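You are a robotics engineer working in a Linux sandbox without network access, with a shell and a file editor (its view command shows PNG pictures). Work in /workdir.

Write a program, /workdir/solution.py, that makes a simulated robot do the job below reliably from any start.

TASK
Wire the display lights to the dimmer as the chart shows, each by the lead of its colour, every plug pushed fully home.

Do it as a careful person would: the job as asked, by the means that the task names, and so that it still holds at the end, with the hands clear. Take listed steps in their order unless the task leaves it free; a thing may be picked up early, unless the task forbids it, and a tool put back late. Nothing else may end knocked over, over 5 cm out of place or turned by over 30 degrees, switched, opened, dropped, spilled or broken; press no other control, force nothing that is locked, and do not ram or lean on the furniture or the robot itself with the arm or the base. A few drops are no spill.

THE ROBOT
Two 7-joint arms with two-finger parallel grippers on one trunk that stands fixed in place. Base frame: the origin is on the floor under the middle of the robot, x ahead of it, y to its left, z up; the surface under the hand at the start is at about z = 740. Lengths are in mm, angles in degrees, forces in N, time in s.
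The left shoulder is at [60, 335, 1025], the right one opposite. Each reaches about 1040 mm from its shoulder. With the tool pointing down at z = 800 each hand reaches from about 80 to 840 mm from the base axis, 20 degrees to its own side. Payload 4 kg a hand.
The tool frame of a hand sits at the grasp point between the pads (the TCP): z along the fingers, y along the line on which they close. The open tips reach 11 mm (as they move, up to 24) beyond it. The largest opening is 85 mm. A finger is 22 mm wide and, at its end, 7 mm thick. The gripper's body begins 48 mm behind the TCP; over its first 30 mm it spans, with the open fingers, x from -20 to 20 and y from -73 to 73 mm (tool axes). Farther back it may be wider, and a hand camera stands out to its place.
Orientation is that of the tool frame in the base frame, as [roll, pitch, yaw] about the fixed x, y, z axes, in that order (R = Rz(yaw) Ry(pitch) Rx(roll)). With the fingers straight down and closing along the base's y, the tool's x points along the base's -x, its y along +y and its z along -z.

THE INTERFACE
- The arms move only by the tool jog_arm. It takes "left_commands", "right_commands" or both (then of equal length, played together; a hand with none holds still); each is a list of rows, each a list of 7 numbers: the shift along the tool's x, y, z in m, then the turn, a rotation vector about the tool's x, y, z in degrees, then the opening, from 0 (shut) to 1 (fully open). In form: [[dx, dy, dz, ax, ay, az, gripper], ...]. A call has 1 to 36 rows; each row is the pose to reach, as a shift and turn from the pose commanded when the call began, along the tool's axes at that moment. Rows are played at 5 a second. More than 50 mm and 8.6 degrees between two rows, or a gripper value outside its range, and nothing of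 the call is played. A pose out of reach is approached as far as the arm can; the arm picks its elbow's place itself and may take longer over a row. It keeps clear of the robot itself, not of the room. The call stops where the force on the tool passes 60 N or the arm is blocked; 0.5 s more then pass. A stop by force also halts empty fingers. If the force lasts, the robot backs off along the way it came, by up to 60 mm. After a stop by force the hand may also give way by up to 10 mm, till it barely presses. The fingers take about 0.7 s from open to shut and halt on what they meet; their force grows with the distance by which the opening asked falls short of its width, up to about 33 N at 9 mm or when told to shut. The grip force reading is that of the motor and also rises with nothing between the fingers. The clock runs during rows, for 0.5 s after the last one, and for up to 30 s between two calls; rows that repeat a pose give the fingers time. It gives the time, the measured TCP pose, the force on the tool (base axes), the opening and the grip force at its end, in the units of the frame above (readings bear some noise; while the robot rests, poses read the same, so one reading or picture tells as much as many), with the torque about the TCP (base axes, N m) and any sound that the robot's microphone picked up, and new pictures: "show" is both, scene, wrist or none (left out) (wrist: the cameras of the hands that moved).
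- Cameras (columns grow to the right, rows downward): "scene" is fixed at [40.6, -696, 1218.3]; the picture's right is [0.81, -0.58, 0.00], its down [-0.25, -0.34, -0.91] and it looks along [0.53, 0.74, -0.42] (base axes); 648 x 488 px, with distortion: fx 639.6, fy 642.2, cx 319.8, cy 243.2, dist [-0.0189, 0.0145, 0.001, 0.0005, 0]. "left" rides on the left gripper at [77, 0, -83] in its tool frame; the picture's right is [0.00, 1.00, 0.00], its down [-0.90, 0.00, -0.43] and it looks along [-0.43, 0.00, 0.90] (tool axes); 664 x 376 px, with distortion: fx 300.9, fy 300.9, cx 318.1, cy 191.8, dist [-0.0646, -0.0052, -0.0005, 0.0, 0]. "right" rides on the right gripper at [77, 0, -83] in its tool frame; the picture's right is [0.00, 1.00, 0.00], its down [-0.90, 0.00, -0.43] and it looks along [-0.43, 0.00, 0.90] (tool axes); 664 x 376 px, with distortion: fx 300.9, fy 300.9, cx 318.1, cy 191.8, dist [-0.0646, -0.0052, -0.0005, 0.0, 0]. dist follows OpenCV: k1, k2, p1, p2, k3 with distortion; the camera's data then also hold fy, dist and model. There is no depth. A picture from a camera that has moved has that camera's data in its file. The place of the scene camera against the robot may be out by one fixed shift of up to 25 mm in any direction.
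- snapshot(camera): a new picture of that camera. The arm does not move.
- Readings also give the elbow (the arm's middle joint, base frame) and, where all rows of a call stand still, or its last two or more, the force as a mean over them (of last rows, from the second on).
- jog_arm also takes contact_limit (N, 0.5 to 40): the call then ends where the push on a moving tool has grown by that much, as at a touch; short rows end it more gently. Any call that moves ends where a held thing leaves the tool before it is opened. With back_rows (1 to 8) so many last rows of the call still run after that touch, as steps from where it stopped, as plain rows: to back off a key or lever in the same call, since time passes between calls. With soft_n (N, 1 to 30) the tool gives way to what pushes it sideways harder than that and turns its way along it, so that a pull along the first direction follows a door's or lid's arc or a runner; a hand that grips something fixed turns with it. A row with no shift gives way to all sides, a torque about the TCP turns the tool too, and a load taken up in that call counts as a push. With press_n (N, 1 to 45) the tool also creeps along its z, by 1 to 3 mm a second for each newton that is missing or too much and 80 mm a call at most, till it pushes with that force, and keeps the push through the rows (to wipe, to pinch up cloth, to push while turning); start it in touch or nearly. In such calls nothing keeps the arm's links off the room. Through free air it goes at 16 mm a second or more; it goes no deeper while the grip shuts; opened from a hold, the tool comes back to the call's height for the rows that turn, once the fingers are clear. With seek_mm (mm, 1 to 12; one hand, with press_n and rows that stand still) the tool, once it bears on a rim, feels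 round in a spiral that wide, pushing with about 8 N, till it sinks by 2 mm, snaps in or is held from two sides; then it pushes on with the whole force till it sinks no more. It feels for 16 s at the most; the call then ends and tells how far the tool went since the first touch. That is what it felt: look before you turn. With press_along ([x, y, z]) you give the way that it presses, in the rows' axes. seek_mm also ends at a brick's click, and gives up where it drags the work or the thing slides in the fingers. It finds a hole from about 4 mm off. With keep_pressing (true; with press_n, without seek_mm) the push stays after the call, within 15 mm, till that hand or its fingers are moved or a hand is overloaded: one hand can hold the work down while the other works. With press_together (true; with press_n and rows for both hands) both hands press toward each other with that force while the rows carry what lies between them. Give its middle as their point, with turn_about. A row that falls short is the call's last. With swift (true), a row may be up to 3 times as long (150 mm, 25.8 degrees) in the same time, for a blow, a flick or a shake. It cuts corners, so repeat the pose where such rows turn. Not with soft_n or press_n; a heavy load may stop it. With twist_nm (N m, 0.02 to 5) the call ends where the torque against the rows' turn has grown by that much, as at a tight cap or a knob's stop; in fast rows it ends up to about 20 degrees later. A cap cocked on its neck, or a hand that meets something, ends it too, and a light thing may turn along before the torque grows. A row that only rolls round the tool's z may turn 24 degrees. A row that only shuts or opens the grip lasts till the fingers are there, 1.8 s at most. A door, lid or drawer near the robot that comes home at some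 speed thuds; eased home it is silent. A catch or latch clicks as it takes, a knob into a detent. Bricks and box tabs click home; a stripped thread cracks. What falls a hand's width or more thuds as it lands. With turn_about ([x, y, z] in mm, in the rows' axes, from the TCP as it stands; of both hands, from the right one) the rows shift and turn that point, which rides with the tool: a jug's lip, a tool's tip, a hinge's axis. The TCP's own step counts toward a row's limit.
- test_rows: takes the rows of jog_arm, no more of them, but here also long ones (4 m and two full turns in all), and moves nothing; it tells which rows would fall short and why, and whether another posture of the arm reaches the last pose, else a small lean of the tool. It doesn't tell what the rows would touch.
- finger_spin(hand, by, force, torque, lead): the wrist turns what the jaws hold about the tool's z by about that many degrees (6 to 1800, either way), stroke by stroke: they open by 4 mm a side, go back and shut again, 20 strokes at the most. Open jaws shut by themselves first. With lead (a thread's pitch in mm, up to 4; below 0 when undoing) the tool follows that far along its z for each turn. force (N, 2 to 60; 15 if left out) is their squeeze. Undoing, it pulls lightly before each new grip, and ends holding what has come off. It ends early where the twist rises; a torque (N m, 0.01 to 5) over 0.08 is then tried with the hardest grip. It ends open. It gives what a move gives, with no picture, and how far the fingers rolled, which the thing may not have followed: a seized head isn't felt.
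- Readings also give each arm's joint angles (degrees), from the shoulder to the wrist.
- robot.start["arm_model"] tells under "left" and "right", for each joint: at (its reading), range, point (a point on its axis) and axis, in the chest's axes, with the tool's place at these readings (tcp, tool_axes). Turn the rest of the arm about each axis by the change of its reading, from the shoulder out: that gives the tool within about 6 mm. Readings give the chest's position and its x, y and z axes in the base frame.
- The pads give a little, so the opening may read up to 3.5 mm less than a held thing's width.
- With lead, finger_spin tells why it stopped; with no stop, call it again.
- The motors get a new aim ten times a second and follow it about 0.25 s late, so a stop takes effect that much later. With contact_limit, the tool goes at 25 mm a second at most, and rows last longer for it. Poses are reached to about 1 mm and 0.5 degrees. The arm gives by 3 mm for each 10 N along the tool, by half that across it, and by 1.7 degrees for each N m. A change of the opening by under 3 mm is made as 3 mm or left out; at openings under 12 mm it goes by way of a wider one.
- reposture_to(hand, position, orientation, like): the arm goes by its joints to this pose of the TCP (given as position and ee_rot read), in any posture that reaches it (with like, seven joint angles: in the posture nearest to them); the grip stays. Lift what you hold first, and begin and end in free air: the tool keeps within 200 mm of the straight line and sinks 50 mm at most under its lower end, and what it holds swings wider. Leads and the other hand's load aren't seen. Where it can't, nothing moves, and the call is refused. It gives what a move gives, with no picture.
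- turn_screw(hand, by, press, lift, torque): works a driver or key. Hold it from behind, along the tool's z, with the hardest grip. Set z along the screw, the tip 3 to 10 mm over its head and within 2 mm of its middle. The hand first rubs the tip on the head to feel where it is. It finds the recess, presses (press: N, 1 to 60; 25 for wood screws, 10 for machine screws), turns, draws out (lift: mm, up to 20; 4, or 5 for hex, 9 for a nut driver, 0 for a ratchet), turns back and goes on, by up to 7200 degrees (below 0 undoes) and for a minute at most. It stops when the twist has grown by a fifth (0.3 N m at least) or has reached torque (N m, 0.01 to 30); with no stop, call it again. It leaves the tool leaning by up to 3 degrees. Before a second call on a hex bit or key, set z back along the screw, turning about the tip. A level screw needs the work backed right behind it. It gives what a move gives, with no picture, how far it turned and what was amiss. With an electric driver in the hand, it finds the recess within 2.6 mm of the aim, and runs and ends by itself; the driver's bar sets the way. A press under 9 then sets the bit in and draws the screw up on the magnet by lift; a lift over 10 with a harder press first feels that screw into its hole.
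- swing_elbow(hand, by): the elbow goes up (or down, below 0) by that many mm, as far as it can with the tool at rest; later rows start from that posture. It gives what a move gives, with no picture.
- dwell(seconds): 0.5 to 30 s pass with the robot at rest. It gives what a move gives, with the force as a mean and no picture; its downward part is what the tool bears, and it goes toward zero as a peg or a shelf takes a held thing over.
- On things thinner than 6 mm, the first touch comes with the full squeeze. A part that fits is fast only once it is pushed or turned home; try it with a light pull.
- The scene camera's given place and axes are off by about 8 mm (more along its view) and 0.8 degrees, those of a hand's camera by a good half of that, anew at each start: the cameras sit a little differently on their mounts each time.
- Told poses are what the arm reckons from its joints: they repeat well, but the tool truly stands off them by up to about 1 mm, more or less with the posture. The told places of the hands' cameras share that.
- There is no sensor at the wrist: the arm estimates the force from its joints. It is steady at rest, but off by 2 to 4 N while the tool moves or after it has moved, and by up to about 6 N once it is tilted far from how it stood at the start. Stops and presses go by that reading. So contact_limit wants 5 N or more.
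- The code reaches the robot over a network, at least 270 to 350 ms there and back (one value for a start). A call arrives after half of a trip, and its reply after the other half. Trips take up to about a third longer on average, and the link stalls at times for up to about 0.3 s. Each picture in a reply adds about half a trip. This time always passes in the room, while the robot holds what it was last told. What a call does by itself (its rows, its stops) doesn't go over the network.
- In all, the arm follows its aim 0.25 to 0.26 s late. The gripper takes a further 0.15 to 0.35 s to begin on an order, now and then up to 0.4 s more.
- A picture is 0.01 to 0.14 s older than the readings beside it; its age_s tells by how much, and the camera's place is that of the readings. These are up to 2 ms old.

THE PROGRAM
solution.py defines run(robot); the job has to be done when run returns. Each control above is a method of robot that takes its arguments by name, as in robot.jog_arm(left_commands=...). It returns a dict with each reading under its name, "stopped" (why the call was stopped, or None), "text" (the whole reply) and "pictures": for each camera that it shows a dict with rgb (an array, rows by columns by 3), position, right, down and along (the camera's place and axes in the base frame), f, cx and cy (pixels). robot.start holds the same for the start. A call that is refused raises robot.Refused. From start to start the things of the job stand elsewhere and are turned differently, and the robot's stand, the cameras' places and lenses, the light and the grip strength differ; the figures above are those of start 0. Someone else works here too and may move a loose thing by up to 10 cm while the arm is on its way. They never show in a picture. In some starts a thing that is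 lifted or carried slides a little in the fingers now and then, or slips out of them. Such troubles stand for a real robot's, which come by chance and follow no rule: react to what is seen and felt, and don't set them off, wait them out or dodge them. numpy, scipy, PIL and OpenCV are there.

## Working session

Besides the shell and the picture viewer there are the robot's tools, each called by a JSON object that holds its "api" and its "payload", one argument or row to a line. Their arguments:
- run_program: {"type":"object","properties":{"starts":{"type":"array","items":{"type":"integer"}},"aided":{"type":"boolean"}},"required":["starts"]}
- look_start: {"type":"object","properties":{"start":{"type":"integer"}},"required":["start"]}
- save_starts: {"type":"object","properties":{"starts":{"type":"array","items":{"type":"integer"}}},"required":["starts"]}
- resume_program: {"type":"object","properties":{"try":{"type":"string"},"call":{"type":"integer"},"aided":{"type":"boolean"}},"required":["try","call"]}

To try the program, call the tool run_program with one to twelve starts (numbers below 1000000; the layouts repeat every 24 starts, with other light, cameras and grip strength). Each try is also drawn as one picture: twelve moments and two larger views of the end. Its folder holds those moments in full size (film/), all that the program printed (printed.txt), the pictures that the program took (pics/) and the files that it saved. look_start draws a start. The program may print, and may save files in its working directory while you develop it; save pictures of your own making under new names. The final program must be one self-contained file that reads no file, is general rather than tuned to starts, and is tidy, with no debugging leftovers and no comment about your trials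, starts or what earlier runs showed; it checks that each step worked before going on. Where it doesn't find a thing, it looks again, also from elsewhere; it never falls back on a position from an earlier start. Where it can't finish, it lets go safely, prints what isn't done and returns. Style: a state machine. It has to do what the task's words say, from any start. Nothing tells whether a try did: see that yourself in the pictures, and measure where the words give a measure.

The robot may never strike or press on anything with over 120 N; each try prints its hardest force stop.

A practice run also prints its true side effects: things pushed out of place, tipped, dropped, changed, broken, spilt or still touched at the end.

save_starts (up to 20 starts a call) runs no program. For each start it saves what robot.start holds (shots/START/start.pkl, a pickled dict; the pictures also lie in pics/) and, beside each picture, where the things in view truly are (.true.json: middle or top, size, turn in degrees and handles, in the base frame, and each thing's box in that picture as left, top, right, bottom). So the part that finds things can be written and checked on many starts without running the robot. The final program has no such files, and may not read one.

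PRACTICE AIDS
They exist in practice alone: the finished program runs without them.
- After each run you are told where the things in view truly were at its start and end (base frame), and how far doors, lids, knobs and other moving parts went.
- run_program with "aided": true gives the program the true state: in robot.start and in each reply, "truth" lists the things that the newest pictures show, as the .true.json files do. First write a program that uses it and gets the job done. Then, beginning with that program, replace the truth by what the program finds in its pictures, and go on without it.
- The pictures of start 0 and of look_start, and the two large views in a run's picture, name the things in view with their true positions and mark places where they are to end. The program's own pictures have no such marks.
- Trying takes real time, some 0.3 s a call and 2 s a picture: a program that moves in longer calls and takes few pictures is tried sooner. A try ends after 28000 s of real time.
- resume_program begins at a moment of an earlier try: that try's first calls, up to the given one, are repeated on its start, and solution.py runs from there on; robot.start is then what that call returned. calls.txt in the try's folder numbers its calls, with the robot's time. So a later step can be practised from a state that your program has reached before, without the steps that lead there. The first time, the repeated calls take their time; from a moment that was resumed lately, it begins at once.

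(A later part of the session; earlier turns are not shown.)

```bash
cd /workdir && cat src/60_arms.py && sed -n 1,330p src/70_job.py
```

```text
# ---------------------------------------------------------------------------
# The arms
# ---------------------------------------------------------------------------

class Arms:
    """Moves the hands by poses in the base frame and keeps the newest readings."""

    def __init__(self, robot):
        self.robot, self.reply = robot, robot.start
        self.openings = {hand: FULL_OPENING for hand in HANDS}
        self.mounts = {hand: level_pose(np.zeros(3), 0.0) for hand in HANDS}
        self.views, self.heard = {}, set()

    def pose(self, hand):
        axes = Rotation.from_euler("xyz", self.reply[hand + "_ee_rot"], degrees=True).as_matrix()
        return Pose(np.array(self.reply[hand + "_position"], float), axes)

    def width(self, hand):
        return float(self.reply[hand + "_gripper_width"])

    def joints(self, hand):
        return np.array(self.reply[hand + "_joint angles"], float)

    def posture(self, hand):
        return Posture.INWARD if self.joints(hand)[5] < 0 else Posture.OUTWARD

    def is_in(self, hand, posture):
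        """Whether the arm has this posture, with no joint wound the long way round."""
        joints = self.joints(hand)
        unwound = joints[1] > 0 and joints[2] < 30 and abs(joints[4] - posture.joints[4]) < 160
        return self.posture(hand) is posture and unwound

    def is_at(self, hand, pose, distance=3.0, angle=3.0):
        step = self.pose(hand).step_to(pose)
        return np.linalg.norm(step[:3]) < distance and np.linalg.norm(step[3:]) < angle

    def call(self, control, **orders):
        """Calls one of the robot's controls; tells whether it ran to its end."""
        try:
            self.reply = reply = getattr(self.robot, control)(**orders)
        except self.robot.Refused:
            return False
        self.heard |= {sound for sound in ("snap", "pop") if sound in str(reply.get("heard"))}
        for hand, picture in (reply.get("pictures") or {}).items():
            if hand in HANDS:
                self.views[hand] = View(picture, hand, self.pose(hand), self.width(hand), self.mounts)
        return not reply.get("stopped")

    def rows(self, hand, poses):
        steps = [self.pose(hand).step_to(pose) for pose in poses]
        opening = self.openings[hand] / FULL_OPENING
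        return [[*map(float, step[:3] / 1000), *map(float, step[3:]), opening] for step in steps]

    def path(self, hand, waypoints, stride):
        """Poses from the present one through the waypoints, close enough together for rows."""
        poses, here, posture = [], self.pose(hand), self.posture(hand)
        for waypoint in waypoints:
            swing = facing(hand, posture, waypoint) - facing(hand, posture, here)
            rest = Rotation.from_matrix(here.R.T @ turn("z", -swing) @ waypoint.R).as_rotvec()
            angle = abs(swing) + np.degrees(np.linalg.norm(rest))
            count = int(max(np.linalg.norm(waypoint.p - here.p) / stride, angle / 7.8)) + 1
            poses += [Pose(here.p + (waypoint.p - here.p) * share,
                           turn("z", swing * share) @ here.R @ Rotation.from_rotvec(rest * share).as_matrix())
                      for share in np.arange(1, count + 1) / count]
            here = waypoint
        return poses

    def move(self, stride=45.0, look=False, limit=None, **waypoints):
        """Takes one or both hands through their waypoints; tells whether nothing stopped them."""
        paths = {hand: self.path(hand, poses, stride) for hand, poses in waypoints.items()}
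        length = max(map(len, paths.values())) + 1
        paths = {hand: poses + poses[-1:] * (length - len(poses)) for hand, poses in paths.items()}
        for first in range(0, length, 22):
            orders = {hand + "_commands": self.rows(hand, poses[first:first + 22]) for hand, poses in paths.items()}
            if limit:
                orders["contact_limit"] = limit
            if look and first + 22 >= length:
                orders["show"] = "wrist"
            if not self.call("jog_arm", **orders):
                return False
        return True

    def go(self, hand, *waypoints, **options):
        return self.move(**{hand: waypoints}, **options)

    def feel(self, hand, goal, force, stride):
        """Goes toward a pose until the tool meets something with this force, and leaves no push on it."""
        if self.go(hand, goal, stride=stride, limit=force):
            here = self.pose(hand)
            if np.linalg.norm(here.p - goal.p) > 3.0:
                self.go(hand, here.shifted(here.p - goal.p))

    def tow(self, hand, *waypoints, force):
        """Carries a lead along; where it is caught, the hand goes back a little to leave it slack."""
        start = self.pose(hand)
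        if self.go(hand, *waypoints, limit=force):
            return True
        back = start.p - self.pose(hand).p
        self.go(hand, self.pose(hand).shifted(back * 20.0 / max(np.linalg.norm(back), 20.0)), stride=10.0)
        return False

    def stay(self, hand, **options):
        """Rows that stand still, for the fingers to move or for a press."""
        rows = [[0.0] * 6 + [self.openings[hand] / FULL_OPENING]] * 4
        return self.call("jog_arm", **{hand + "_commands": rows}, **options)

    def set_opening(self, hand, opening):
        self.openings[hand] = opening
        self.stay(hand)

    def change_posture(self, hand, pose, posture):
        angles = Rotation.from_matrix(pose.R).as_euler("xyz", degrees=True).tolist()
        self.call("reposture_to", hand=hand, position=pose.p.tolist(), orientation=angles, like=list(posture.joints))


# ---------------------------------------------------------------------------
# The job, as a state machine: each state is a method that returns the next.
# ---------------------------------------------------------------------------

TRAVEL_HEIGHT = TABLE + 225.0       # of an empty hand's TCP: above all that stands in the row
HOVER = 70.0                        # of the last look before a grasp, above it
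SEATED = 14.0                       # from the row's front to the middle of a plug that is home
RUN_UP = 17.0                       # a push begins this far from home
TOUCH, SNAG = 8.0, 14.0             # forces at which the fingers have met something, and a carried lead is caught
EMPTY = 0.6                         # shut fingers that read less than this hold nothing
PUSHES = (28.0, 40.0)
SAGS = (0.0, 12.0, 4.0)             # a held plug is taken to point down by this much: in the pushes, and in the search
HAULS = ((SNAG, ((0, 25), (0, 50), (0, 72), (60, 45), (62, 10))),     # force, and angles sideways and upward
         (22.0, ((25, 20), (50, 25), (62, 35), (62, 10))))
SPAN = 385.0                        # between its plugs, a lead hangs just clear of the table
SOCKET_VIEWS = ((400, 0, 22), (280, 0, 22), (150, 0, 22), (130, -32, 18), (60, 32, 18), (10, 0, 10))  # aside, yaw, lean
SURVEYS = ((195, 215), (140, 120), (240, 165), (130, 290), (180, 150))   # cameras: back from the row, and to each side
MOST_ROUNDS = 48


@dataclass(eq=False)
class Move:
    """What is to be done with one plug, and the socket that it is meant for."""
    grasp: Grasp
    socket: Socket
    purpose: Purpose
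    held: Pose = None               # the plug, in the tool's axes
    width: float = 0.0              # of what the fingers shut on
    askew: bool = False             # the plug has turned out not to sit true in the fingers
    misses: int = 0                 # pushes that have not got it home
    place: Pose = None              # at which the plug is to be laid down

    @property
    def hand(self):
        return self.grasp.hand

    def tool_for(self, plug_pose):
        return plug_pose @ self.held.inverse()


class Job:
    def __init__(self, robot):
        self.arms = Arms(robot)
        self.row, self.depth, self.row_views, self.sockets, self.wiring = None, 0.0, [], [], {}
        self.sights, self.pieces, self.buried, self.move = [], [], Counter(), None
        self.doubtful, self.to_reseat, self.presses = {}, [], Counter()
        self.tries, self.failed_grasps, self.used_places, self.on_edge = Counter(), [], [], {}

    def note(self, *words):
        getattr(self.arms.robot, "note", lambda *a: None)(*words)

    def run(self):
        state = self.take_posture
        while state:
            self.tries[state.__name__] += 1
            self.note("STATE", state.__name__)
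            state = state()

    # ----- getting to know the room -----

    def take_posture(self):
        self.arms.move(**{hand: [self.free_places(hand)[0]] for hand in HANDS})
        return self.locate_row if all(self.assume(hand, Posture.INWARD) for hand in HANDS) else self.finish

    def locate_row(self):
        x, y, lean = [(360, 190, 12), (300, 250, 10), (440, 160, 15)][self.tries["locate_row"] - 1]
        self.arms.move(look=True, **{hand: [camera_over([x, SIDE[hand] * y, 1150], 0, lean)] for hand in HANDS})
        self.arms.mounts.update({hand: level_pose(np.zeros(3), 0.0) for hand in HANDS})
        self.row, self.row_views, self.tries["measure_sockets"] = find_row(self.arms.views.values()), [], 0
        if self.row:
            return self.measure_sockets
        return self.locate_row if self.tries["locate_row"] < 3 else self.finish

    def measure_sockets(self):
        again = self.tries["measure_sockets"] - 1
        distance, drop = 215 + 25 * again, 42 - 3 * again
        for hand in HANDS:
            side = SIDE[hand]
            self.park(OTHER[hand])
            for along, yaw, lean in SOCKET_VIEWS:
                aim = self.row.apply([0.0, side * (along + 45 * again), SOCKET_HEIGHT])
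                yaw = self.row.yaw + side * yaw
                sight = turn("z", yaw) @ turn("y", drop + (22 - lean) * 0.8)[:, 0]
                self.row_views.append(self.look(hand, aim - distance * sight, yaw, lean))
        self.row, self.sockets = measure_row(self.row, self.row_views, self.arms.mounts)
        self.note("row", self.row.p.round(1), round(self.row.yaw, 2), [(s.kind[0], round(float(s.along), 1), len(s.sightings)) for s in self.sockets])
        if len(self.sockets) == 8:
            return self.read_chart
        if len(self.sockets) >= 4 and again < 2:
            return self.measure_sockets
        return self.locate_row if self.tries["locate_row"] < 3 else self.finish

    def read_chart(self):
        views = [("right", -80, -30, 450, 28), ("left", -80, 30, 450, 28), ("right", -40, -110, 400, 35),
                 ("left", -40, 110, 400, 35), ("right", -130, 0, 400, 38), ("left", -130, 0, 500, 22)]
        hand, ahead, aside, height, lean = views[self.tries["read_chart"] - 1]
        self.park(OTHER[hand])
        view = self.look(hand, self.row.apply([ahead, self.middle + aside, height]), self.row.yaw, lean)
        wiring, match = read_wiring(view, self.row, self.sockets)
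        self.note("chart", round(match, 2), {c: [round(s.along - self.middle) for s in ss] for c, ss in wiring.items()})
        if match > 0.8 - 0.03 * (self.tries["read_chart"] - 1):
            self.wiring = wiring
            return self.survey
        return self.read_chart if self.tries["read_chart"] < len(views) else self.finish

    # ----- one plug after the other -----

    def survey(self):
        """Looks over the table with both hands; from another place after each setback, or if a plug is missing."""
        if self.to_reseat:
            return self.reseat
        if self.tries["survey"] > MOST_ROUNDS:
            return self.finish
        if all(socket.filled for socket in self.sockets) or "pop" in self.arms.heard:
            return self.inspect
        if not all(self.assume(hand, Posture.INWARD) for hand in HANDS):
            return self.finish
        self.arms.openings.update(left=FULL_OPENING, right=FULL_OPENING)
        self.sights = []
        for again in (0, 1):
            back, apart = SURVEYS[(self.tries["setback"] + again) % len(SURVEYS)]
            spots = {hand: self.row.apply([-back, self.middle + SIDE[hand] * apart, 370.0]) for hand in HANDS}
            self.arms.move(look=True, **{hand: [within_reach(hand, camera_over(spot, self.row.yaw, -9))]
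                                         for hand, spot in spots.items()})
            self.depth = max(self.depth, table_depth(self.arms.views.values(), self.row))
            self.sights += [self.sight(hand) for hand in HANDS]
            self.find_leads()
            if sum(piece.is_plug for piece in self.pieces) == sum(not socket.filled for socket in self.sockets):
                break
        self.note("buried", dict(self.buried), len(self.sights))
        self.note("plugs", " ".join("%s %d,%d,%d %.2f%s" % (p.colour[:3], *p.pose.p[:2], p.pose.yaw, p.score, "!" * int(p.urgent)) for p in self.pieces if p.is_plug))
        return self.choose

    def choose(self):
        self.move = self.best_move(self.pieces)
        if self.move is None:
            self.tries["setback"] += 1
            return self.inspect
        self.tries["approach"] = self.tries["anew"] = 0
        self.presses.clear()
        return self.approach

    def approach(self):
        """Hovers over the piece and looks again: it may lie otherwise than it seemed, or have been moved."""
        arms, hand, piece = self.arms, self.move.hand, self.move.grasp.piece
        self.note("move", hand, piece.colour, piece.pose.p[:2].round(), round(piece.pose.yaw), "arc", piece.arc, "shift", (grasp := self.move.grasp).shift, "lean", grasp.lean, "roll", grasp.roll, grasp.posture.name[0], "about", grasp.about, "pin", grasp.pinched, "trod", grasp.trodden, "for", self.move.purpose.name, round(self.move.socket.along - self.middle))
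        if not self.hover():
            return self.give_up_grasp
        sight = self.sight(hand)
        if piece.is_plug:
            seen = [plug for plug in self.loose_plugs([sight], piece.colour)
                    if np.linalg.norm(plug.pose.p - piece.pose.p) < 30][:1]
            seen += [part for plug in seen for part in follow_cord([sight], plug, 100.0)[::2]]
        else:
            seen = sight.cord_near(piece)
        self.note("seen", len(seen), [(p.pose.p.round(1).tolist(), round(p.pose.yaw, 1), round(p.score, 2)) for p in seen[:1]])
        move = self.best_move(seen, planned=self.move)
        if move is None:
            return self.give_up_grasp
        self.move = move
        leeway = (24.0 if move.purpose in (Purpose.LAY, Purpose.COMB) else 12.0) * self.tries["approach"] ** 0.5
        if (move.hand == hand and move.grasp.posture is arms.posture(hand)
                and arms.is_at(hand, move.grasp.tool.shifted(UP * HOVER), leeway, leeway)):
            return self.descend
        return self.approach if self.tries["approach"] < 3 else self.give_up_grasp

    def descend(self):
        """Lowers the fingers to both sides of the piece."""
        arms, move = self.arms, self.move
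        hand, grasp, tool = move.hand, move.grasp, move.grasp.tool
        arms.openings[hand] = grasp.opening
        arms.go(hand, tool.shifted(UP * 22))
        arms.feel(hand, tool, TOUCH, stride=4.5)
        self.note("grip", "arc", grasp.piece.arc, "shift", grasp.shift, "lean", grasp.lean, "roll", grasp.roll, "pin", grasp.pinched, "trod", grasp.trodden, "for", self.move.purpose.name, "short", round(arms.pose(hand).p[2] - tool.p[2], 1))
        if not arms.is_at(hand, tool, 4.5, 4.0):
            return self.give_up_grasp
        return self.comb if move.purpose is Purpose.COMB else self.grip

    def comb(self):
        """Draws the open fingers along a plug, which pushes off a cord that lies across it."""
        arms, hand, grasp = self.arms, self.move.hand, self.move.grasp
        start, stroke = arms.pose(hand), grasp.piece.pose.R[:, 0] * grasp.stroke
        arms.feel(hand, start.shifted(stroke), TOUCH, stride=5.0)
        eased = start.shifted(0.8 * (arms.pose(hand).p - start.p))
        arms.go(hand, eased, eased.shifted(UP * 35), stride=15.0)
        self.failed_grasps.append(grasp)
        return self.take_anew(replace(grasp, shift=GRIP_SHIFT, stroke=0.0))

    def grip(self):
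        """Shuts the fingers, and tells by their width what they hold."""
        arms, move = self.arms, self.move
        hand, grasp, piece = move.hand, move.grasp, move.grasp.piece
        move.held = grasp.held_at(arms.pose(hand).p[2])
        arms.set_opening(hand, 0.0)
        move.width = arms.width(hand)
        self.note("gripped", move.width)
        if not piece.is_plug:
            return (self.haul if piece.hangs else self.lift) if EMPTY < move.width < 6.0 else self.give_up_grasp
        flat, narrow = (abs(move.width - width) < 1.3 for width in (piece.width, PLUG_HEIGHT))
        if move.purpose is Purpose.PRESS:
            move.socket.filled = move.width > CORD_WIDTH + 3
            return self.push if flat else self.give_up_grasp
        self.on_edge[piece.colour] = [piece.pose] if narrow and not flat else []
        if (flat or narrow) and piece.on_edge == flat:
            arms.set_opening(hand, grasp.opening)
            arms.go(hand, arms.pose(hand).shifted(UP * 35), stride=15.0)
            return self.take_anew(grasp)
        if not (flat or narrow):
            aslant = piece.width > PLUG_HEIGHT and grasp.pinched < PINCH and 0.0 < move.width - piece.width < 5.0
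            if not aslant:
                return self.give_up_grasp
            move.purpose, move.askew = Purpose.LAY, not grasp.roll
        return self.ease_off if grasp.roll else self.lift

    def ease_off(self):
        """Moves a plug off the row, but not past its lead's other plug: crossed ends would twist the lead."""
        arms, move = self.arms, self.move
        move.place = next(filter(self.has_room, places_beside(move.grasp.piece, self.sights)), None)
        if move.place is None:
            return self.lift
        arms.go(move.hand, arms.pose(move.hand).shifted(UP * 15), stride=8.0)
        return self.lay_down

    def give_up_grasp(self):
        self.note("give up", self.arms.reply["stopped"])
        self.failed_grasps.append(self.move.grasp)
        self.tries["setback"] += 1
        self.let_go()
        self.retreat(OTHER[self.move.hand])
        return self.survey

    def haul(self):
        """Draws a hanging plug onto the table: its cord is raised over the lead's other plug and laid to one side."""
        arms, hand, grasp = self.arms, self.move.hand, self.move.grasp
        start, seat = arms.pose(hand), self.seated(self.wiring[grasp.piece.colour])[0]
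        radius = 0.85 * np.linalg.norm(grasp.point - seat.p)
        self.note("haul", round(radius))
        force, route = HAULS[(self.tries["haul"] - 1) % len(HAULS)]
        way = [seat.apply(radius * turn("z", 180.0 - SIDE[hand] * swing) @ turn("y", -rise)[:, 0])
               for swing, rise in route]
        self.failed_grasps.append(grasp)
        arms.tow(hand, *[within_reach(hand, start.shifted(point - grasp.point)) for point in way], force=force)
        arms.feel(hand, self.off_the_row(arms.pose(hand)).at_height(start.p[2] + 5.0), TOUCH, stride=5.0)
        return self.release

    def lift(self):
        """Draws the plug out from under whatever lies on its front, and raises it clear of the other leads."""
        arms, move = self.arms, self.move
        grasp, start, laying = move.grasp, arms.pose(move.hand), move.purpose is Purpose.LAY
        draw = 0.0 if grasp.shift > 0 else 35.0 if laying else 15.0
        drawn = start.shifted(UP * 5 - grasp.piece.pose.R[:, 0] * draw)
        if not gripper_is_clear(drawn, grasp.opening, self.row, self.seated(self.sockets)):
            drawn = start.shifted(UP * 5)
        lifted = self.off_the_row(drawn.shifted(UP * ((38.0 if laying else CARRY_HEIGHT) - 11.0)))
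        if arms.tow(move.hand, drawn, lifted, force=SNAG) and self.is_holding() and not laying:
            return self.carry if move.purpose is Purpose.INSERT else self.hand_over
        return self.lay_down

    def hand_over(self):
        """The hands meet at a right angle about the plug, so that the second one gets it by its narrow sides."""
        arms, move, taker = self.arms, self.move, self.move.grasp.taker
        meeting = self.row @ level_pose([-140.0, self.row.local(np.zeros(3))[1], 200.0], 0.0)
        given, taken = (meeting.nudged([0, 0, 0, -45.0 * SIDE[hand], 0, 0]) for hand in (move.hand, taker.hand))
        offered = move.tool_for(given.nudged([0, 0, (PLUG_HEIGHT - taker.piece.width) / 2, 0, 0, 0]))
        if not (arms.tow(move.hand, offered, force=SNAG) and self.is_holding() and arms.is_at(move.hand, offered)):
            return self.lay_down
        passed = Move(taker, move.socket, Purpose.INSERT, taker.held, taker.piece.width)
        tool = passed.tool_for(taken)
        arms.openings[taker.hand] = taker.opening
        arms.go(taker.hand, tool.nudged([0, 0, -120, 0, 0, 0]), tool.nudged([0, 0, -30, 0, 0, 0]), look=True)
        arms.feel(taker.hand, tool, TOUCH, stride=4.5)
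        self.note("met", tool.step_to(arms.pose(taker.hand)).round(1), offered.step_to(arms.pose(move.hand)).round(1), arms.reply["stopped"], arms.joints("left"), arms.joints("right"))
        if arms.is_at(taker.hand, tool):
            arms.set_opening(taker.hand, 0.0)
        self.note("taken", arms.width(taker.hand))
        self.move, spare = (passed, move) if abs(arms.width(taker.hand) - passed.width) < 1.3 else (move, passed)
        arms.set_opening(spare.hand, spare.grasp.opening)
        arms.go(spare.hand, arms.pose(spare.hand).nudged([0, 0, -120, 0, 0, 0]), stride=20.0)
        self.park(spare.hand)
        arms.go(self.move.hand, self.move.tool_for(meeting))
        return self.carry if self.move is passed and self.is_holding() else self.lay_down

    def carry(self):
        """Takes the plug to its socket.

        A lead whose other end is home is raised, so that it sweeps nothing along, unless another one holds it down.
        """
        arms, hand, goal = self.arms, self.move.hand, self.before_socket()
        arrived = False
        for anchor in self.seated(self.wiring[self.move.grasp.piece.colour]):
            bend = (anchor.p + self.seat(self.move.socket).p) / 2 - self.row.R[:, 0] * 200.0
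            over = self.off_the_row(arms.pose(hand)), Pose(bend, goal.R)
            wide = within_reach(hand, goal.shifted(-self.row.R[:, 0] * 120.0))
            arrived = arms.tow(hand, *[self.aloft(hand, pose, anchor) for pose in over], wide, goal, force=SNAG)
        if not arrived and self.is_holding():
            arrived = arms.tow(hand, within_reach(hand, arms.pose(hand).at_height(goal.p[2])), goal, force=SNAG)
        return self.align if arrived and self.is_holding() else self.lay_down

    def align(self):
        """Brings the plug down in front of its socket."""
        arms, hand = self.arms, self.move.hand
        if arms.go(hand, self.tool_at(45.0).shifted(UP * 12), self.tool_at(RUN_UP + 1), stride=20.0):
            arms.go(hand, self.tool_at(RUN_UP))
        return self.push if self.is_holding() and arms.is_at(hand, self.tool_at(RUN_UP)) else self.withdraw

    def push(self):
        """Pushes the plug in until it snaps home; harder if it has entered but not snapped."""
        arms, hand = self.arms, self.move.hand
        arms.heard.discard("snap")
        for force in PUSHES:
            arms.feel(hand, self.tool_at(-force), force, stride=(self.gap() + force) / 20)
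            self.note("pushed", force, "gap", round(self.gap(), 1), "off", self.row.R.T.dot(arms.pose(hand).p - self.tool_at(0).p).round(1), sorted(arms.heard), arms.reply["stopped"] and arms.reply["stopped"][:30], arms.reply[hand + "_force"])
            entered = self.gap() <= (2.5 if self.is_nose_up() else 7.0)
            if self.has_snapped() or not (entered and self.is_holding()):
                break
        if self.has_snapped() or self.move.purpose is Purpose.PRESS:
            self.move.socket.filled = True
            return self.release
        in_line = np.abs(self.offset()[1:]).max() < 5.0 and self.gap() > -2.5
        return self.realign if self.is_holding() and in_line and not self.is_nose_up() else self.withdraw

    def realign(self):
        """Backs off and tilts the hand for the next try: a twisted cord tips its plug nose down."""
        arms, move = self.arms, self.move
        arms.go(move.hand, self.tool_at(RUN_UP + 1), stride=5.0)
        move.misses += 1
        arms.go(move.hand, self.tool_at(RUN_UP), stride=5.0)
        if not (self.is_holding() and arms.is_at(move.hand, self.tool_at(RUN_UP))):
            return self.withdraw
        return self.push if move.misses < len(SAGS) - 1 else self.search
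```

```bash
cd /workdir && sed -n 331,660p src/70_job.py
```

```text
    def search(self):
        """Feels round for the socket's mouth with the plug's tip."""
        arms, hand = self.arms, self.move.hand
        arms.feel(hand, self.tool_at(-5.0), 6.0, stride=2.0)
        arms.stay(hand, press_n=PUSHES[-1], press_along=(self.row.R[:, 0] @ arms.pose(hand).R).tolist(), seek_mm=5.0)
        self.note("sought", "gap", round(self.gap(), 1), "off", self.row.R.T.dot(arms.pose(hand).p - self.tool_at(0).p).round(1), sorted(arms.heard), arms.reply["stopped"], arms.reply[hand + "_force"])
        self.move.socket.filled = self.has_snapped()
        return self.release if self.move.socket.filled else self.withdraw

    def withdraw(self):
        """Takes the plug away from its socket. One that has tipped up is to be laid level, lest its cord kink."""
        arms, move = self.arms, self.move
        pitch = np.interp(self.offset()[2], (-5.0, -0.5, -0.4), (30.0, 16.0, 0.0))
        move.askew = any(self.tries[hand, move.socket] for hand in HANDS)
        self.tries[move.hand, move.socket] += 1
        arms.go(move.hand, arms.pose(move.hand).shifted(-self.row.R[:, 0] * 30), stride=5.0)
        if self.is_holding():
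            arms.tow(move.hand, self.before_socket(), force=SNAG)
        move.held = move.held.nudged([0, 0, -pitch / 7, 0, -pitch, 0])
        return self.lay_down

    def lay_down(self):
        """Lays the plug on a clear part of the table, from where it will be taken anew."""
        arms, move = self.arms, self.move
        hand = move.hand
        if arms.width(hand) < EMPTY:
            self.note("lost", arms.width(hand), arms.reply["stopped"])
            return self.release
        self.note("lay", arms.width(hand), arms.reply["stopped"])
        place = move.place or self.resting_place()
        self.note("place", place.p.round(), round(place.yaw))
        self.failed_grasps.append(move.grasp)
        self.used_places.append(place)
        tool = move.tool_for(place)
        self.on_edge[move.grasp.piece.colour] = [place] if move.grasp.piece.on_edge else []
        if not arms.tow(hand, tool.at_height(min(arms.pose(hand).p[2], tool.p[2] + 35.0)), force=SNAG):
            tool = arms.pose(hand).at_height(tool.p[2])
        arms.feel(hand, tool.shifted(UP * 0.5), TOUCH, stride=5.0)
        return self.release

    def release(self):
        arms, move = self.arms, self.move
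        lost_at_socket = not self.is_holding() and self.gap() < 50.0
        if move.socket.filled:
            arms.set_opening(move.hand, move.grasp.opening)
            self.retreat(move.hand)
        else:
            self.let_go()
        return self.inspect if lost_at_socket else self.survey

    # ----- the end -----

    def inspect(self):
        """Looks at all sockets from above, for plugs that stand out, are missing, or are there unknown to it."""
        self.doubtful = {}
        self.arms.heard.discard("pop")
        for hand, sockets in zip(HANDS, (self.sockets[:4], self.sockets[:3:-1])):
            self.park(OTHER[hand])
            self.arms.openings[hand] = FULL_OPENING
            for socket in sockets:
                view = self.look(hand, self.row.apply([-115.0, socket.along, 270.0]), self.row.yaw, 5.0)
                colour, width, seat = self.colour_of(socket), PLUG_WIDTH[socket.kind], self.seat(socket)
                out = standing_out(view, colour, width, seat)
                self.note("inspect", colour, socket.filled, out and round(out, 1))
                if (out is None or out > (0.0, 1.0, 2.5)[self.presses[socket]]) if socket.filled else out is not None:
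                    pose = seat.nudged([-np.clip(out or 0.0, 0.0, 9.0), 0, 0, 0, 0, 0])
                    self.doubtful[socket] = Piece(colour, width, pose, 1.0, Sight(view, self.row, self.depth, []))
            self.retreat(hand)
        self.to_reseat = [socket for socket in self.doubtful if self.presses[socket] < 2]
        return self.finish if all(socket.filled for socket in self.sockets) and not self.to_reseat else self.survey

    def reseat(self):
        """Takes hold of a doubtful plug in its socket, to push it once more or to feel that it isn't there."""
        socket = self.to_reseat.pop()
        self.presses[socket] += 1
        grasps = [Grasp(hand, self.doubtful[socket], GRIP_SHIFT, lean) for lean in (0.0, 10.0, 20.0) for hand in HANDS]
        grasp = max(grasps, key=lambda grasp: (grasp.is_in_reach, -grasp.lean, SIDE[grasp.hand] * grasp.point[1]))
        self.move = Move(grasp, socket, Purpose.PRESS)
        return self.descend if self.hover() else self.give_up_grasp

    def finish(self):
        for hand in HANDS:
            self.park(hand)
        if not self.wiring:
            print("Not done: no lead is plugged in, as the sockets and the chart could not be made out.")
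        for colour, sockets in self.wiring.items():
            for socket, name in zip(sockets, ("the dimmer", "its light")):
                if not socket.filled:
                    print(f"Not done: the {colour} lead is not plugged into {name}.")
                elif socket in self.doubtful:
                    print(f"Not sure: the {colour} lead was pushed into {name}, but does not look fully home.")

    # ----- sockets -----

    @property
    def middle(self):
        return np.mean([socket.along for socket in self.sockets])

    def colour_of(self, socket):
        return next(colour for colour, sockets in self.wiring.items() if socket in sockets)

    def seat(self, socket):
        """The pose of a plug that is home in this socket."""
        return self.row @ level_pose([-SEATED, socket.along, SOCKET_HEIGHT], 0.0)

    def seated(self, sockets):
        return [self.seat(socket) for socket in sockets if socket.filled]

    # ----- the hands -----

    def look(self, hand, position, yaw, lean):
        self.arms.go(hand, within_reach(hand, camera_over(position, yaw, lean)), look=True)
        return self.arms.views[hand]

    def sight(self, hand):
        return Sight(self.arms.views[hand], self.row, self.depth, self.seated(self.sockets))

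    def raised(self, hand, pose):
        return within_reach(hand, pose.at_height(max(pose.p[2], TRAVEL_HEIGHT)))

    def retreat(self, hand):
        """Draws a hand back along its fingers and up to the height at which it travels."""
        here = self.arms.pose(hand)
        if here.p[2] < TRAVEL_HEIGHT - 5:
            drawn = here.nudged([0, 0, -30, 0, 0, 0])
            self.arms.go(hand, drawn, self.raised(hand, Pose(drawn.p, tool_axes(tool_yaw(here)))))

    def let_go(self):
        """Spreads the fingers as they rise from among the leads, so that nothing wedges between them."""
        arms, hand, seated = self.arms, self.move.hand, self.seated(self.sockets)
        for rise in (25.0, 45.0, 55.0):
            here = arms.pose(hand)
            if here.p[2] > TABLE + 140.0:
                break
            roomy = [wide for wide in (70.0, 45.0) if gripper_is_clear(here, wide, self.row, seated)]
            opening = max(roomy, default=self.move.grasp.opening)
            if opening > arms.openings[hand]:
                arms.set_opening(hand, opening)
            if not arms.go(hand, within_reach(hand, here.nudged([0, 0, -rise, 0, 0, 0])), limit=TOUCH):
                self.note("tangled", arms.reply[hand + "_force"])
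                arms.go(hand, self.off_the_row(arms.pose(hand).shifted(self.row.R[:, 0] * 30)), limit=TOUCH)
        self.retreat(hand)

    def park(self, hand):
        parking = Pose(np.array([330.0, SIDE[hand] * 440.0, 1030.0]), tool_axes(SIDE[hand] * 20.0))
        if not self.arms.is_at(hand, parking):
            self.retreat(hand)
            self.arms.go(hand, parking)

    def free_places(self, hand):
        places = ((420, 300, 1080, 0), (450, 335, 1120, 20), (400, 250, 1060, 30), (380, 380, 1100, 45))
        return [Pose(np.array([x, SIDE[hand] * y, z], float), tool_axes(SIDE[hand] * yaw)) for x, y, z, yaw in places]

    def assume(self, hand, posture):
        """Brings an arm into this posture, high over its own side of the table; tells whether it is in it."""
        for pose in self.free_places(hand):
            if not self.arms.is_in(hand, posture):
                self.retreat(hand)
                self.arms.go(hand, pose)
                self.arms.change_posture(hand, pose, posture)
        return self.arms.is_in(hand, posture)

    def hover(self):
        """Brings the hand over the planned grasp and takes a picture; tells whether it got there."""
        arms, hand, grasp = self.arms, self.move.hand, self.move.grasp
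        goal = grasp.tool.shifted(UP * HOVER)
        way = [goal]
        if not (arms.is_at(hand, goal, 40.0, 25.0) and arms.is_in(hand, grasp.posture)):
            self.park(OTHER[hand])
            if not self.assume(hand, grasp.posture):
                return False
            way = [self.raised(hand, arms.pose(hand)), self.raised(hand, goal), goal]
        arms.openings[hand] = grasp.opening
        return arms.go(hand, *way, look=True) and arms.is_at(hand, goal, 8.0, 5.0)

    def take_anew(self, grasp):
        """The state that looks again at a plug over which the hand still stands."""
        self.move, self.tries["approach"] = replace(self.move, grasp=grasp), 0
        self.tries["anew"] += 1
        return self.approach if self.tries["anew"] < 4 else self.give_up_grasp

    def aloft(self, hand, tool, anchor):
        """This pose of the tool, raised until the lead that it holds hangs between it and the lead's other plug."""
        rise = np.sqrt(max(SPAN ** 2 - np.sum((tool.p - anchor.p)[:2] ** 2), CARRY_HEIGHT ** 2))
        return within_reach(hand, tool.at_height(anchor.p[2] + rise))

    def off_the_row(self, tool):
        """This pose of the tool, drawn back from the row as far as is safe for turning."""
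        return tool.shifted(-self.row.R[:, 0] * max(self.row.local(tool.p)[0] + TURNING_ROOM, 0.0))

    # ----- the held plug -----

    def is_holding(self):
        return max(self.move.width - 2.0, EMPTY) < self.arms.width(self.move.hand) < self.move.width + 2.0

    def tool_at(self, gap):
        """The tool's pose that has the held plug in line with its socket, this far from home."""
        nose = self.seat(self.move.socket).nudged([PLUG_FRONT - gap, 0, 0, 0, -SAGS[self.move.misses], 0])
        return self.move.tool_for(nose.nudged([-PLUG_FRONT, 0, 0, 0, 0, 0]))

    def before_socket(self):
        return self.off_the_row(self.tool_at(0.0).shifted(UP * (CARRY_HEIGHT - SOCKET_HEIGHT)))

    def offset(self):
        """From where the tool would be with its plug home to where it is, in the row's axes."""
        return (self.arms.pose(self.move.hand).p - self.tool_at(0.0).p) @ self.row.R

    def gap(self):
        return -self.offset()[0]

    def is_nose_up(self):
        """Whether the plug's tip rides up the socket's face in the first push, which forces the hand down."""
        return not self.move.misses and self.offset()[2] < -0.5

    def has_snapped(self):
        return "snap" in self.arms.heard and self.gap() < 12.0

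    def has_room(self, place):
        """Whether the hand can lay its plug at this place."""
        hand, grasp, tool = self.move.hand, self.move.grasp, self.move.tool_for(place)
        swing = facing(hand, grasp.posture, tool) - facing(hand, grasp.posture, self.arms.pose(hand))
        return (in_reach(hand, grasp.posture, tool) and abs(swing) < 140
                and gripper_is_clear(tool, grasp.opening, self.row, self.seated(self.sockets)))

    def resting_place(self):
        """The best place that the hand can lay its plug at, if possible one that leads straight to the socket."""
        move, piece = self.move, self.move.grasp.piece
        now, anchors = self.arms.pose(move.hand) @ move.held, self.seated(self.wiring[piece.colour])
        fallback = None
        for place in resting_places(now, piece, move.askew, self.sockets, self.sights, anchors, self.used_places):
            from_row = -self.row.local(move.tool_for(place).p)[0]
            if TURNING_ROOM - 10.0 < from_row < self.depth - 70.0 and self.has_room(place):
                if is_handy(place, self.seat(move.socket), piece.on_edge):
                    return place
                fallback = fallback or place
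        return fallback or level_pose([*now.p[:2], TABLE + PLUG_HEIGHT / 2], now.yaw)

    # ----- finding and choosing -----

    def loose_plugs(self, sights, colour):
        width = PLUG_WIDTH[self.wiring[colour][0].kind]
        margin = 55.0 if all(at_dimmer.filled for at_dimmer, _ in self.wiring.values()) else 100.0
        plugs = distinct(plug for sight in sights for plug in sight.plugs(colour, width))
        for plug in plugs:
            plug.on_edge = any(np.linalg.norm(plug.pose.p - pose.p) < 25 for pose in self.on_edge.get(colour, []))
            plug.urgent = plug.from_row < margin and abs(self.row.local(plug.pose.p)[1] - self.middle) < 130
        return plugs

    def find_leads(self):
        """Finds the loose plugs, the pieces of cord by which they can be fetched, and which lead lies under which."""
        sights, self.pieces, strands = self.sights, [], []
        for colour, sockets in self.wiring.items():
            home = self.seated(sockets)
            if len(home) < 2:
                own = [[plug, *follow_cord(sights, plug, LEAD_LENGTH - 120.0 if home else LEAD_LENGTH / 2)]
                       for plug in self.loose_plugs(sights, colour)[:2 - len(home)]]
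                self.pieces += [piece for strand in own for piece in strand[:1] + strand[1::2] if piece.arc < 180.0]
                self.pieces += [replace(piece, urgent=not own or own[0][0].urgent)
                                for seat in home for piece in far_end(sights, colour, seat)]
                strands += own
        self.buried = underpasses(sights, strands)

    def best_move(self, pieces, planned=None):
        """The cheapest move with any of these pieces that the gripper has room for."""
        moves = [Move(grasp, socket, grasp.purpose(self.seat(socket)))
                 for piece in pieces for grasp in grasps_of(piece) if grasp.is_in_reach
                 for socket in ([planned.socket] if planned else self.wiring[piece.colour]) if not socket.filled]
        delay, seated = lru_cache(maxsize=None)(self.delay), self.seated(self.sockets)
        moves.sort(key=lambda move: self.cost(move) + (self.detour(move, planned) if planned
                                                       else delay(move.grasp.piece, move.socket)))
        for move in moves:
            if all(gripper_is_clear(tool, move.grasp.opening, self.row, seated) for tool in move.grasp.ends):
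                return move
        return None

    def cost(self, move):
        failures = min(self.tries[move.hand, move.socket], 2)
        effort = {Purpose.LAY: 1.5, Purpose.COMB: 0.4}.get(move.purpose, 0.5 * failures)
        effort += 0.6 * (move.grasp.posture is not self.arms.posture(move.hand))
        return effort + move.grasp.awkwardness + sum(map(move.grasp.likeness, self.failed_grasps))

    def detour(self, move, planned):
        """The cost of changing a plan when the hand is already over the piece; it grows with each look."""
        swing = abs(wrap(tool_yaw(move.grasp.tool) - tool_yaw(planned.grasp.tool)))
        change = 0.5 * (move.hand != planned.hand) + 0.5 * (swing > 90)
        return change * self.tries["approach"] ** 2 + np.linalg.norm(move.grasp.point - planned.grasp.point) / 120

    def covered(self, piece, socket):
        """How many loose plugs of other leads this lead is likely to come to lie on, once it is in this socket."""
        way = [self.seat(socket).apply([-45.0, 0.0, 0.0]), piece.pose.p]
        for anchor in self.seated(self.wiring[piece.colour]):
            aside = anchor.local(way[0])[1]
            way[1:] = anchor.apply([[-280.0 + abs(aside) / 4, 0.3 * aside, 0.0], [-125.0, 0.0, 0.0], [-45.0, 0.0, 0.0]])
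        line = np.concatenate([np.linspace(start, end, 20) for start, end in zip(way, way[1:])])
        return sum(np.linalg.norm((line - other.pose.p)[:, :2], axis=1).min() < 28
                   for other in self.pieces if other.is_plug and other.colour != piece.colour)

    def is_just_laid(self, piece):
        """Whether this is the plug that the last move has laid ready."""
        return (self.move.purpose is Purpose.LAY and piece.is_plug
                and any(np.linalg.norm(piece.pose.p - place.p) < 45 for place in self.used_places[-1:]))

    def delay(self, piece, socket):
        """The order of work. All leads go to the dimmer first, so that none can be dragged off the table.

        Then leads that lie on top go before those under them, and plugs near the row before those farther off.
        Only a plug that hangs from the table or is about to be covered by the others does not wait.
        """
        sockets = self.wiring[piece.colour]
        plugs = [other for other in self.pieces if other.is_plug and other.colour == piece.colour]
        distance = max((plug.from_row for plug in ([piece] if piece.is_plug else plugs)), default=200.0)
        buried = 1.5 * min(self.buried[piece.colour], 1) + 0.5 * min(self.buried[piece.colour], 3)
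        begun = self.move is not None and self.move.socket is socket
        haste = 8.0 * (piece.hangs and not plugs) + piece.urgent * (10.0 if distance < 55 else 8.0)
        curls = piece.is_plug and len(plugs) == 2 and would_curl(piece, plugs, socket, sockets)
        if begun and self.is_just_laid(piece):
            haste, curls = 1.5 + 10.0 * self.move.grasp.piece.urgent, False
        return ((7.0 + buried if socket is sockets[1] else 0.4 * buried) + distance / 100
                + 0.8 * self.covered(piece, socket) + 1.0 * curls - 1.0 * begun - haste)


def run(robot):
    Job(robot).run()
```

```bash
cd /workdir && cp /tmp/est.py dev/est.py && cp old/solution_026.py solution.py; cat tools/t_tilt2.py; cat tools/t_tilt4.py; cat dev/t_tilt.py; cat tools/mk.sh; cat tools/lib.py; nproc; ls runs
```

```text
from t_tilt import *
exec(open('/tmp/est.py').read())
for a in sys.argv[2:]: exec(a)
E=[]; t0=time.time()
for i in eval(sys.argv[1]):
    c=D[i]; V=views_of(c); p=piece_of(c,V); f=posed(p,V,True); pose=p.pose.nudged(f.x[:6]); T=true_pose(c)
    yaw,pitch,roll=Rotation.from_matrix(pose.R).as_euler('ZYX',degrees=True)
    low=min(pose.apply(q)[:,2].min() for q in plug_shape(p.width)[:2])-TABLE
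    n=len(f.fun); e=[i,-pitch-(c['true'][3]-90),wrap(2*roll)/2 if p.width>13 else wrap(4*roll)/4,wrap(yaw-T.yaw),*T.local(pose.p),pose.p[2]-low-T.p[2],f.x[6],np.median(np.abs(f.fun)),(np.abs(f.fun)<1).mean(),n,len(V)]; E.append(e)
    if abs(e[1]-1)>2 or abs(e[2])>7 or abs(e[3])>2.5 or np.abs(e[4:7]).max()>2.2: print(c['run'][9:],c['col'],c['true'][3],c['w'],np.array(e).round(1),f.x[7:].round(1))
E=np.array(E); print('  i dpitch roll dyaw dx dy dz dzTouch bias med inl n views'); print('mean',E.mean(0).round(2)); print('sd  ',E.std(0).round(2)); print('s/each',(time.time()-t0)/len(E))
pickle.dump(E,open('/tmp/E.pkl','wb'))
from t_tilt import *
exec(open('/tmp/est.py').read())
run='026_start99'; row,m,S=piccal(run); print(row.p,len(S))
ims=[]
for hov,sv in (('196_r','193'),('230_r','228'),('246_r','244'),('306_r','304'),('365_r','363'),('409_r','407'),('562_r','560'),('620_r','618'),('678_r','676'),('706_r','704')):
    V=[picview(run,hov,26.0,m)]+[picview(run,sv+'_'+h,85.0,m) for h in 'lr']
    s=Sight(V[0],row,287.0,[]); p=min(s.plugs('yellow',16.0),key=lambda p:np.linalg.norm(p.pose.p-V[0].tool.p))
    V=[v for v in V if 20<v.project(p.pose.p)[0]<640 and 20<v.project(p.pose.p)[1]<250]
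    f=posed(p,V,True); pose=p.pose.nudged(f.x[:6]); f1=posed(p,V[:1],True)
    print(hov,len(V),'score %.2f'%p.score,'ypr',Rotation.from_matrix(p.pose.R.T@pose.R).as_euler('ZYX',degrees=True).round(1),f.x[:3].round(1),'inl %.2f'%(np.abs(f.fun)<1).mean(),[(round(g.x[3]),round(g.cost,1)) for g in f.fits],'single',f1.x[3:5].round())
    ims.append(crop(V[0],pose,16,plug_shape(16.0)[:2],3))
cv2.imwrite('/workdir/view/a.png',np.vstack([np.hstack(ims[:5]),np.hstack(ims[5:])]))


class DevJob(Job):
    def survey(self):
        if self.arms.reply['time']>560: return self.finish
        return super().survey()
    def choose(self):
        if not hasattr(self,'rng'): self.rng=np.random.default_rng(int(abs(self.row.p[0])*1000)); self.turns=0
        plugs=[p for p in self.pieces if p.is_plug and 95<p.from_row<250]
        self.rng.shuffle(plugs)
        plugs.sort(key=lambda p:self.tries['m',p.colour]-0.6*(p.width>13))
        for p in plugs:
            m=self.best_move([p])
            if m and m.purpose is Purpose.INSERT and not m.grasp.lean:
                self.move=m; self.tries['m',p.colour]+=1; self.turns=0; self.tries['approach']=self.tries['anew']=0
                return self.approach
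        return self.finish
    def descend(self):
        arms,hand=self.arms,self.move.hand
        here=arms.pose(hand); seated=self.seated(self.sockets)
        for side in (1,-1):
            for by in (110,80,50):
                pose=here.nudged([0,side*by,0,0,0,0])
                if gripper_is_clear(pose,arms.openings[hand],self.row,seated) and in_reach(hand,arms.posture(hand),pose):
                    arms.go(hand,pose,look=True); self.note('SIDE',side*by); break
        arms.go(hand,here)
        return super().descend()
    def grip(self):
        arms,move=self.arms,self.move; hand,grasp=move.hand,move.grasp
        move.held=grasp.held_at(arms.pose(hand).p[2])
        arms.set_opening(hand,0.0); move.width=arms.width(hand); self.note('gripped',move.width)
        self.turns+=1
        if self.turns>2 or not grasp.piece.is_plug or move.width<10 or arms.reply['time']>560:
            self.let_go(); return self.survey
        here=arms.pose(hand); plug=here@move.held; up=plug.shifted(UP*30)
        kind=self.rng.choice(['roll','roll','kink','both'])
        roll=self.rng.choice([-1,1])*self.rng.uniform(40,70) if kind!='kink' else 0.0
        way=[move.tool_for(up)]
        if kind!='roll':
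            a=self.rng.uniform(30,48)
            t=move.tool_for(up.nudged([0,0,0,0,-a,0]))
            low=t.shifted(UP*(TABLE+1.5-t.apply(gripper_points(move.width))[:,2].min()))
            if gripper_is_clear(low,30.0,self.row,[]) and in_reach(hand,arms.posture(hand),low):
                arms.go(hand,way[0],t,stride=10.0); arms.feel(hand,low,TOUCH,stride=5.0); arms.go(hand,t,way[0],stride=10.0); self.note('KINK',round(a))
        for r in (roll,-roll,0.0):
            t=move.tool_for(up.nudged([0,0,0,r,0,0]))
            t=t.shifted(UP*(TABLE+3-t.apply(gripper_points(40.0))[:,2].min()))
            if gripper_is_clear(t,40.0,self.row,[]) and in_reach(hand,arms.posture(hand),t): break
        self.note('ROLL',round(r))
        arms.go(hand,way[0],t.at_height(max(t.p[2],way[0].p[2])),t,stride=10.0,limit=TOUCH+4)
        arms.set_opening(hand,40.0)
        arms.go(hand,arms.pose(hand).nudged([0,0,-35,0,0,0]),here.shifted(UP*70),stride=15.0)
        self.tries['anew']=0
        return self.take_anew(grasp)
    def comb(self): return self.give_up_grasp
def run(robot):
    robot=_Recorder(robot); job=DevJob(robot)
    try: job.run()
    finally:
        robot.save(); _pk.dump(((job.row.p,job.row.R) if job.row else None,{h:(m.p,m.R) for h,m in job.arms.mounts.items()},[(s.kind,s.along) for s in job.sockets]),open('cal2.pkl','wb'))
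#!/bin/sh
cd /workdir && cat src/*.py dev/recorder.py ${1:-dev/main.py} > solution.py && python -m py_compile solution.py && rm -rf __pycache__
import glob, pickle, json, sys, os
sys.path.insert(0,'/workdir/tools')
from tile import tile
exec(''.join(open(f).read() for f in sorted(glob.glob('/workdir/src/*.py'))))
np.set_printoptions(suppress=True,precision=2,linewidth=200)
def ident(): return {h:level_pose(np.zeros(3),0) for h in HANDS}
def load(run):
    run=glob.glob(f'/workdir/runs/{run}*')[0] if not os.path.exists(run) else run
    return pickle.load(open(run+'/log.pkl','rb'))
def pic(r,c):
    p=dict(r['pictures'][c])
    if 'rgb' not in p: p['rgb']=cv2.imdecode(p['png'],1)
    return p
def toolpose(r,h): return Pose(np.array(r[h+'_position'],float),Rotation.from_euler('xyz',r[h+'_ee_rot'],degrees=True).as_matrix())
def view(r,h,mounts=None): return View(pic(r,h),h,toolpose(r,h),r[h+'_gripper_width'],mounts or ident())
def shot(s): return pickle.load(open(f'/workdir/shots/{s}/start.pkl','rb'))
def bgr(v): return v.rgb[...,::-1].copy()
def rundir(run): return glob.glob(f'/workdir/runs/{run}')[0] if glob.glob(f'/workdir/runs/{run}') else glob.glob(f'/workdir/runs/{run}*')[0]
def load(run): return pickle.load(open(rundir(run)+'/log.pkl','rb'))
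def cal(run):
    r,m,S=pickle.load(open(rundir(run)+'/cal2.pkl','rb'))
    return Pose(*r),{h:Pose(*v) for h,v in m.items()},[Socket(a,[],[k]) for k,a in S]
def notes(run): return [(int(l.split()[0]),l.split(' ',1)[1].strip()) for l in open(rundir(run)+'/notes.txt')]
def tplugs(r): return [(t['name'].split()[0],t['centre'],t['yaw']+90,t['tilt']) for t in r.get('truth',{}).get('things',[]) if 'plug' in t['name']] if isinstance(r.get('truth'),dict) else [(t['name'].split()[0],t['centre'],t['yaw']+90,t['tilt']) for t in r.get('truth') or [] if 'plug' in t['name']]
def picview(run,name,opening=26.0,mounts=None):
    f=glob.glob(f'{rundir(run)}/pics/{name}*.png')[0]; p=json.load(open(f[:-4]+'.json')); p['rgb']=cv2.imread(f)[...,::-1].copy()
    A=np.array([p['right'],p['down'],p['along']]).T; C=np.array([[0,1,0],[-0.9026,0,-0.4305],[-0.4305,0,0.9026]]).T
    R=Rotation.from_matrix(A@C.T).as_matrix(); h='left' if 'left' in f else 'right'
    return View(p,h,Pose(np.array(p['position'])-R@CAMERA_AT,R),opening,mounts or ident())
def piccal(run):
    names=[os.path.basename(f)[:-4] for f in sorted(glob.glob(f'{rundir(run)}/pics/*.png')) if 'scene' not in f][2:]
    m=ident(); V=[picview(run,n,85.0,m) for n in names[:14]]
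    row,S=measure_row(find_row(V[:2]),V[2:],m); return row,m,S
2
002_start1
004_start0
005_start0
006_start0
007_start0
008_start0
009_start15
009_start18
009_start20
009_start21
009_start3
009_start8
010_start13
010_start3
011_start20
011_start3
012_start0
012_start21
012_start8
013_start0
013_start1
013_start10
013_start11
013_start2
013_start21
013_start3
013_start4
013_start5
013_start6
013_start7
013_start9
014_start3
015_start0
015_start1
015_start10
015_start3
015_start4
015_start5
015_start7
015_start9
016_start12
016_start13
016_start14
016_start15
016_start16
016_start17
016_start18
016_start19
016_start22
016_start23
016_start3
016_start9
017_start0
017_start1
017_start10
017_start13
017_start15
017_start16
017_start18
017_start19
017_start2
017_start21
017_start3
017_start9
018_start0
018_start1
018_start15
018_start16
018_start18
018_start19
018_start21
018_start23
018_start3
018_start6
018_start8
018_start9
019_start28
019_start29
019_start30
019_start31
019_start34
019_start35
019_start36
019_start37
019_start38
019_start41
019_start44
019_start46
020_start10
020_start12
020_start14
020_start2
020_start5
020_start7
021_start48
021_start50
021_start51
021_start52
021_start54
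021_start57
021_start63
021_start66
021_start67
021_start68
021_start69
021_start70
022_start75
022_start76
022_start78
022_start87
022_start90
022_start91
022_start92
022_start94
023_start72
023_start73
023_start77
023_start79
023_start80
024_start81
024_start82
024_start83
024_start84
024_start85
024_start86
025_start1000
025_start1001
025_start1002
025_start1003
025_start1004
025_start1005
025_start1006
025_start1007
025_start1008
025_start1009
025_start1010
025_start1011
026_start100
026_start102
026_start105
026_start111
026_start114
026_start115
026_start116
026_start117
026_start118
026_start96
026_start98
026_start99
027_start120
027_start121
027_start125
027_start127
027_start128
027_start130
027_start131
027_start132
027_start133
027_start134
```

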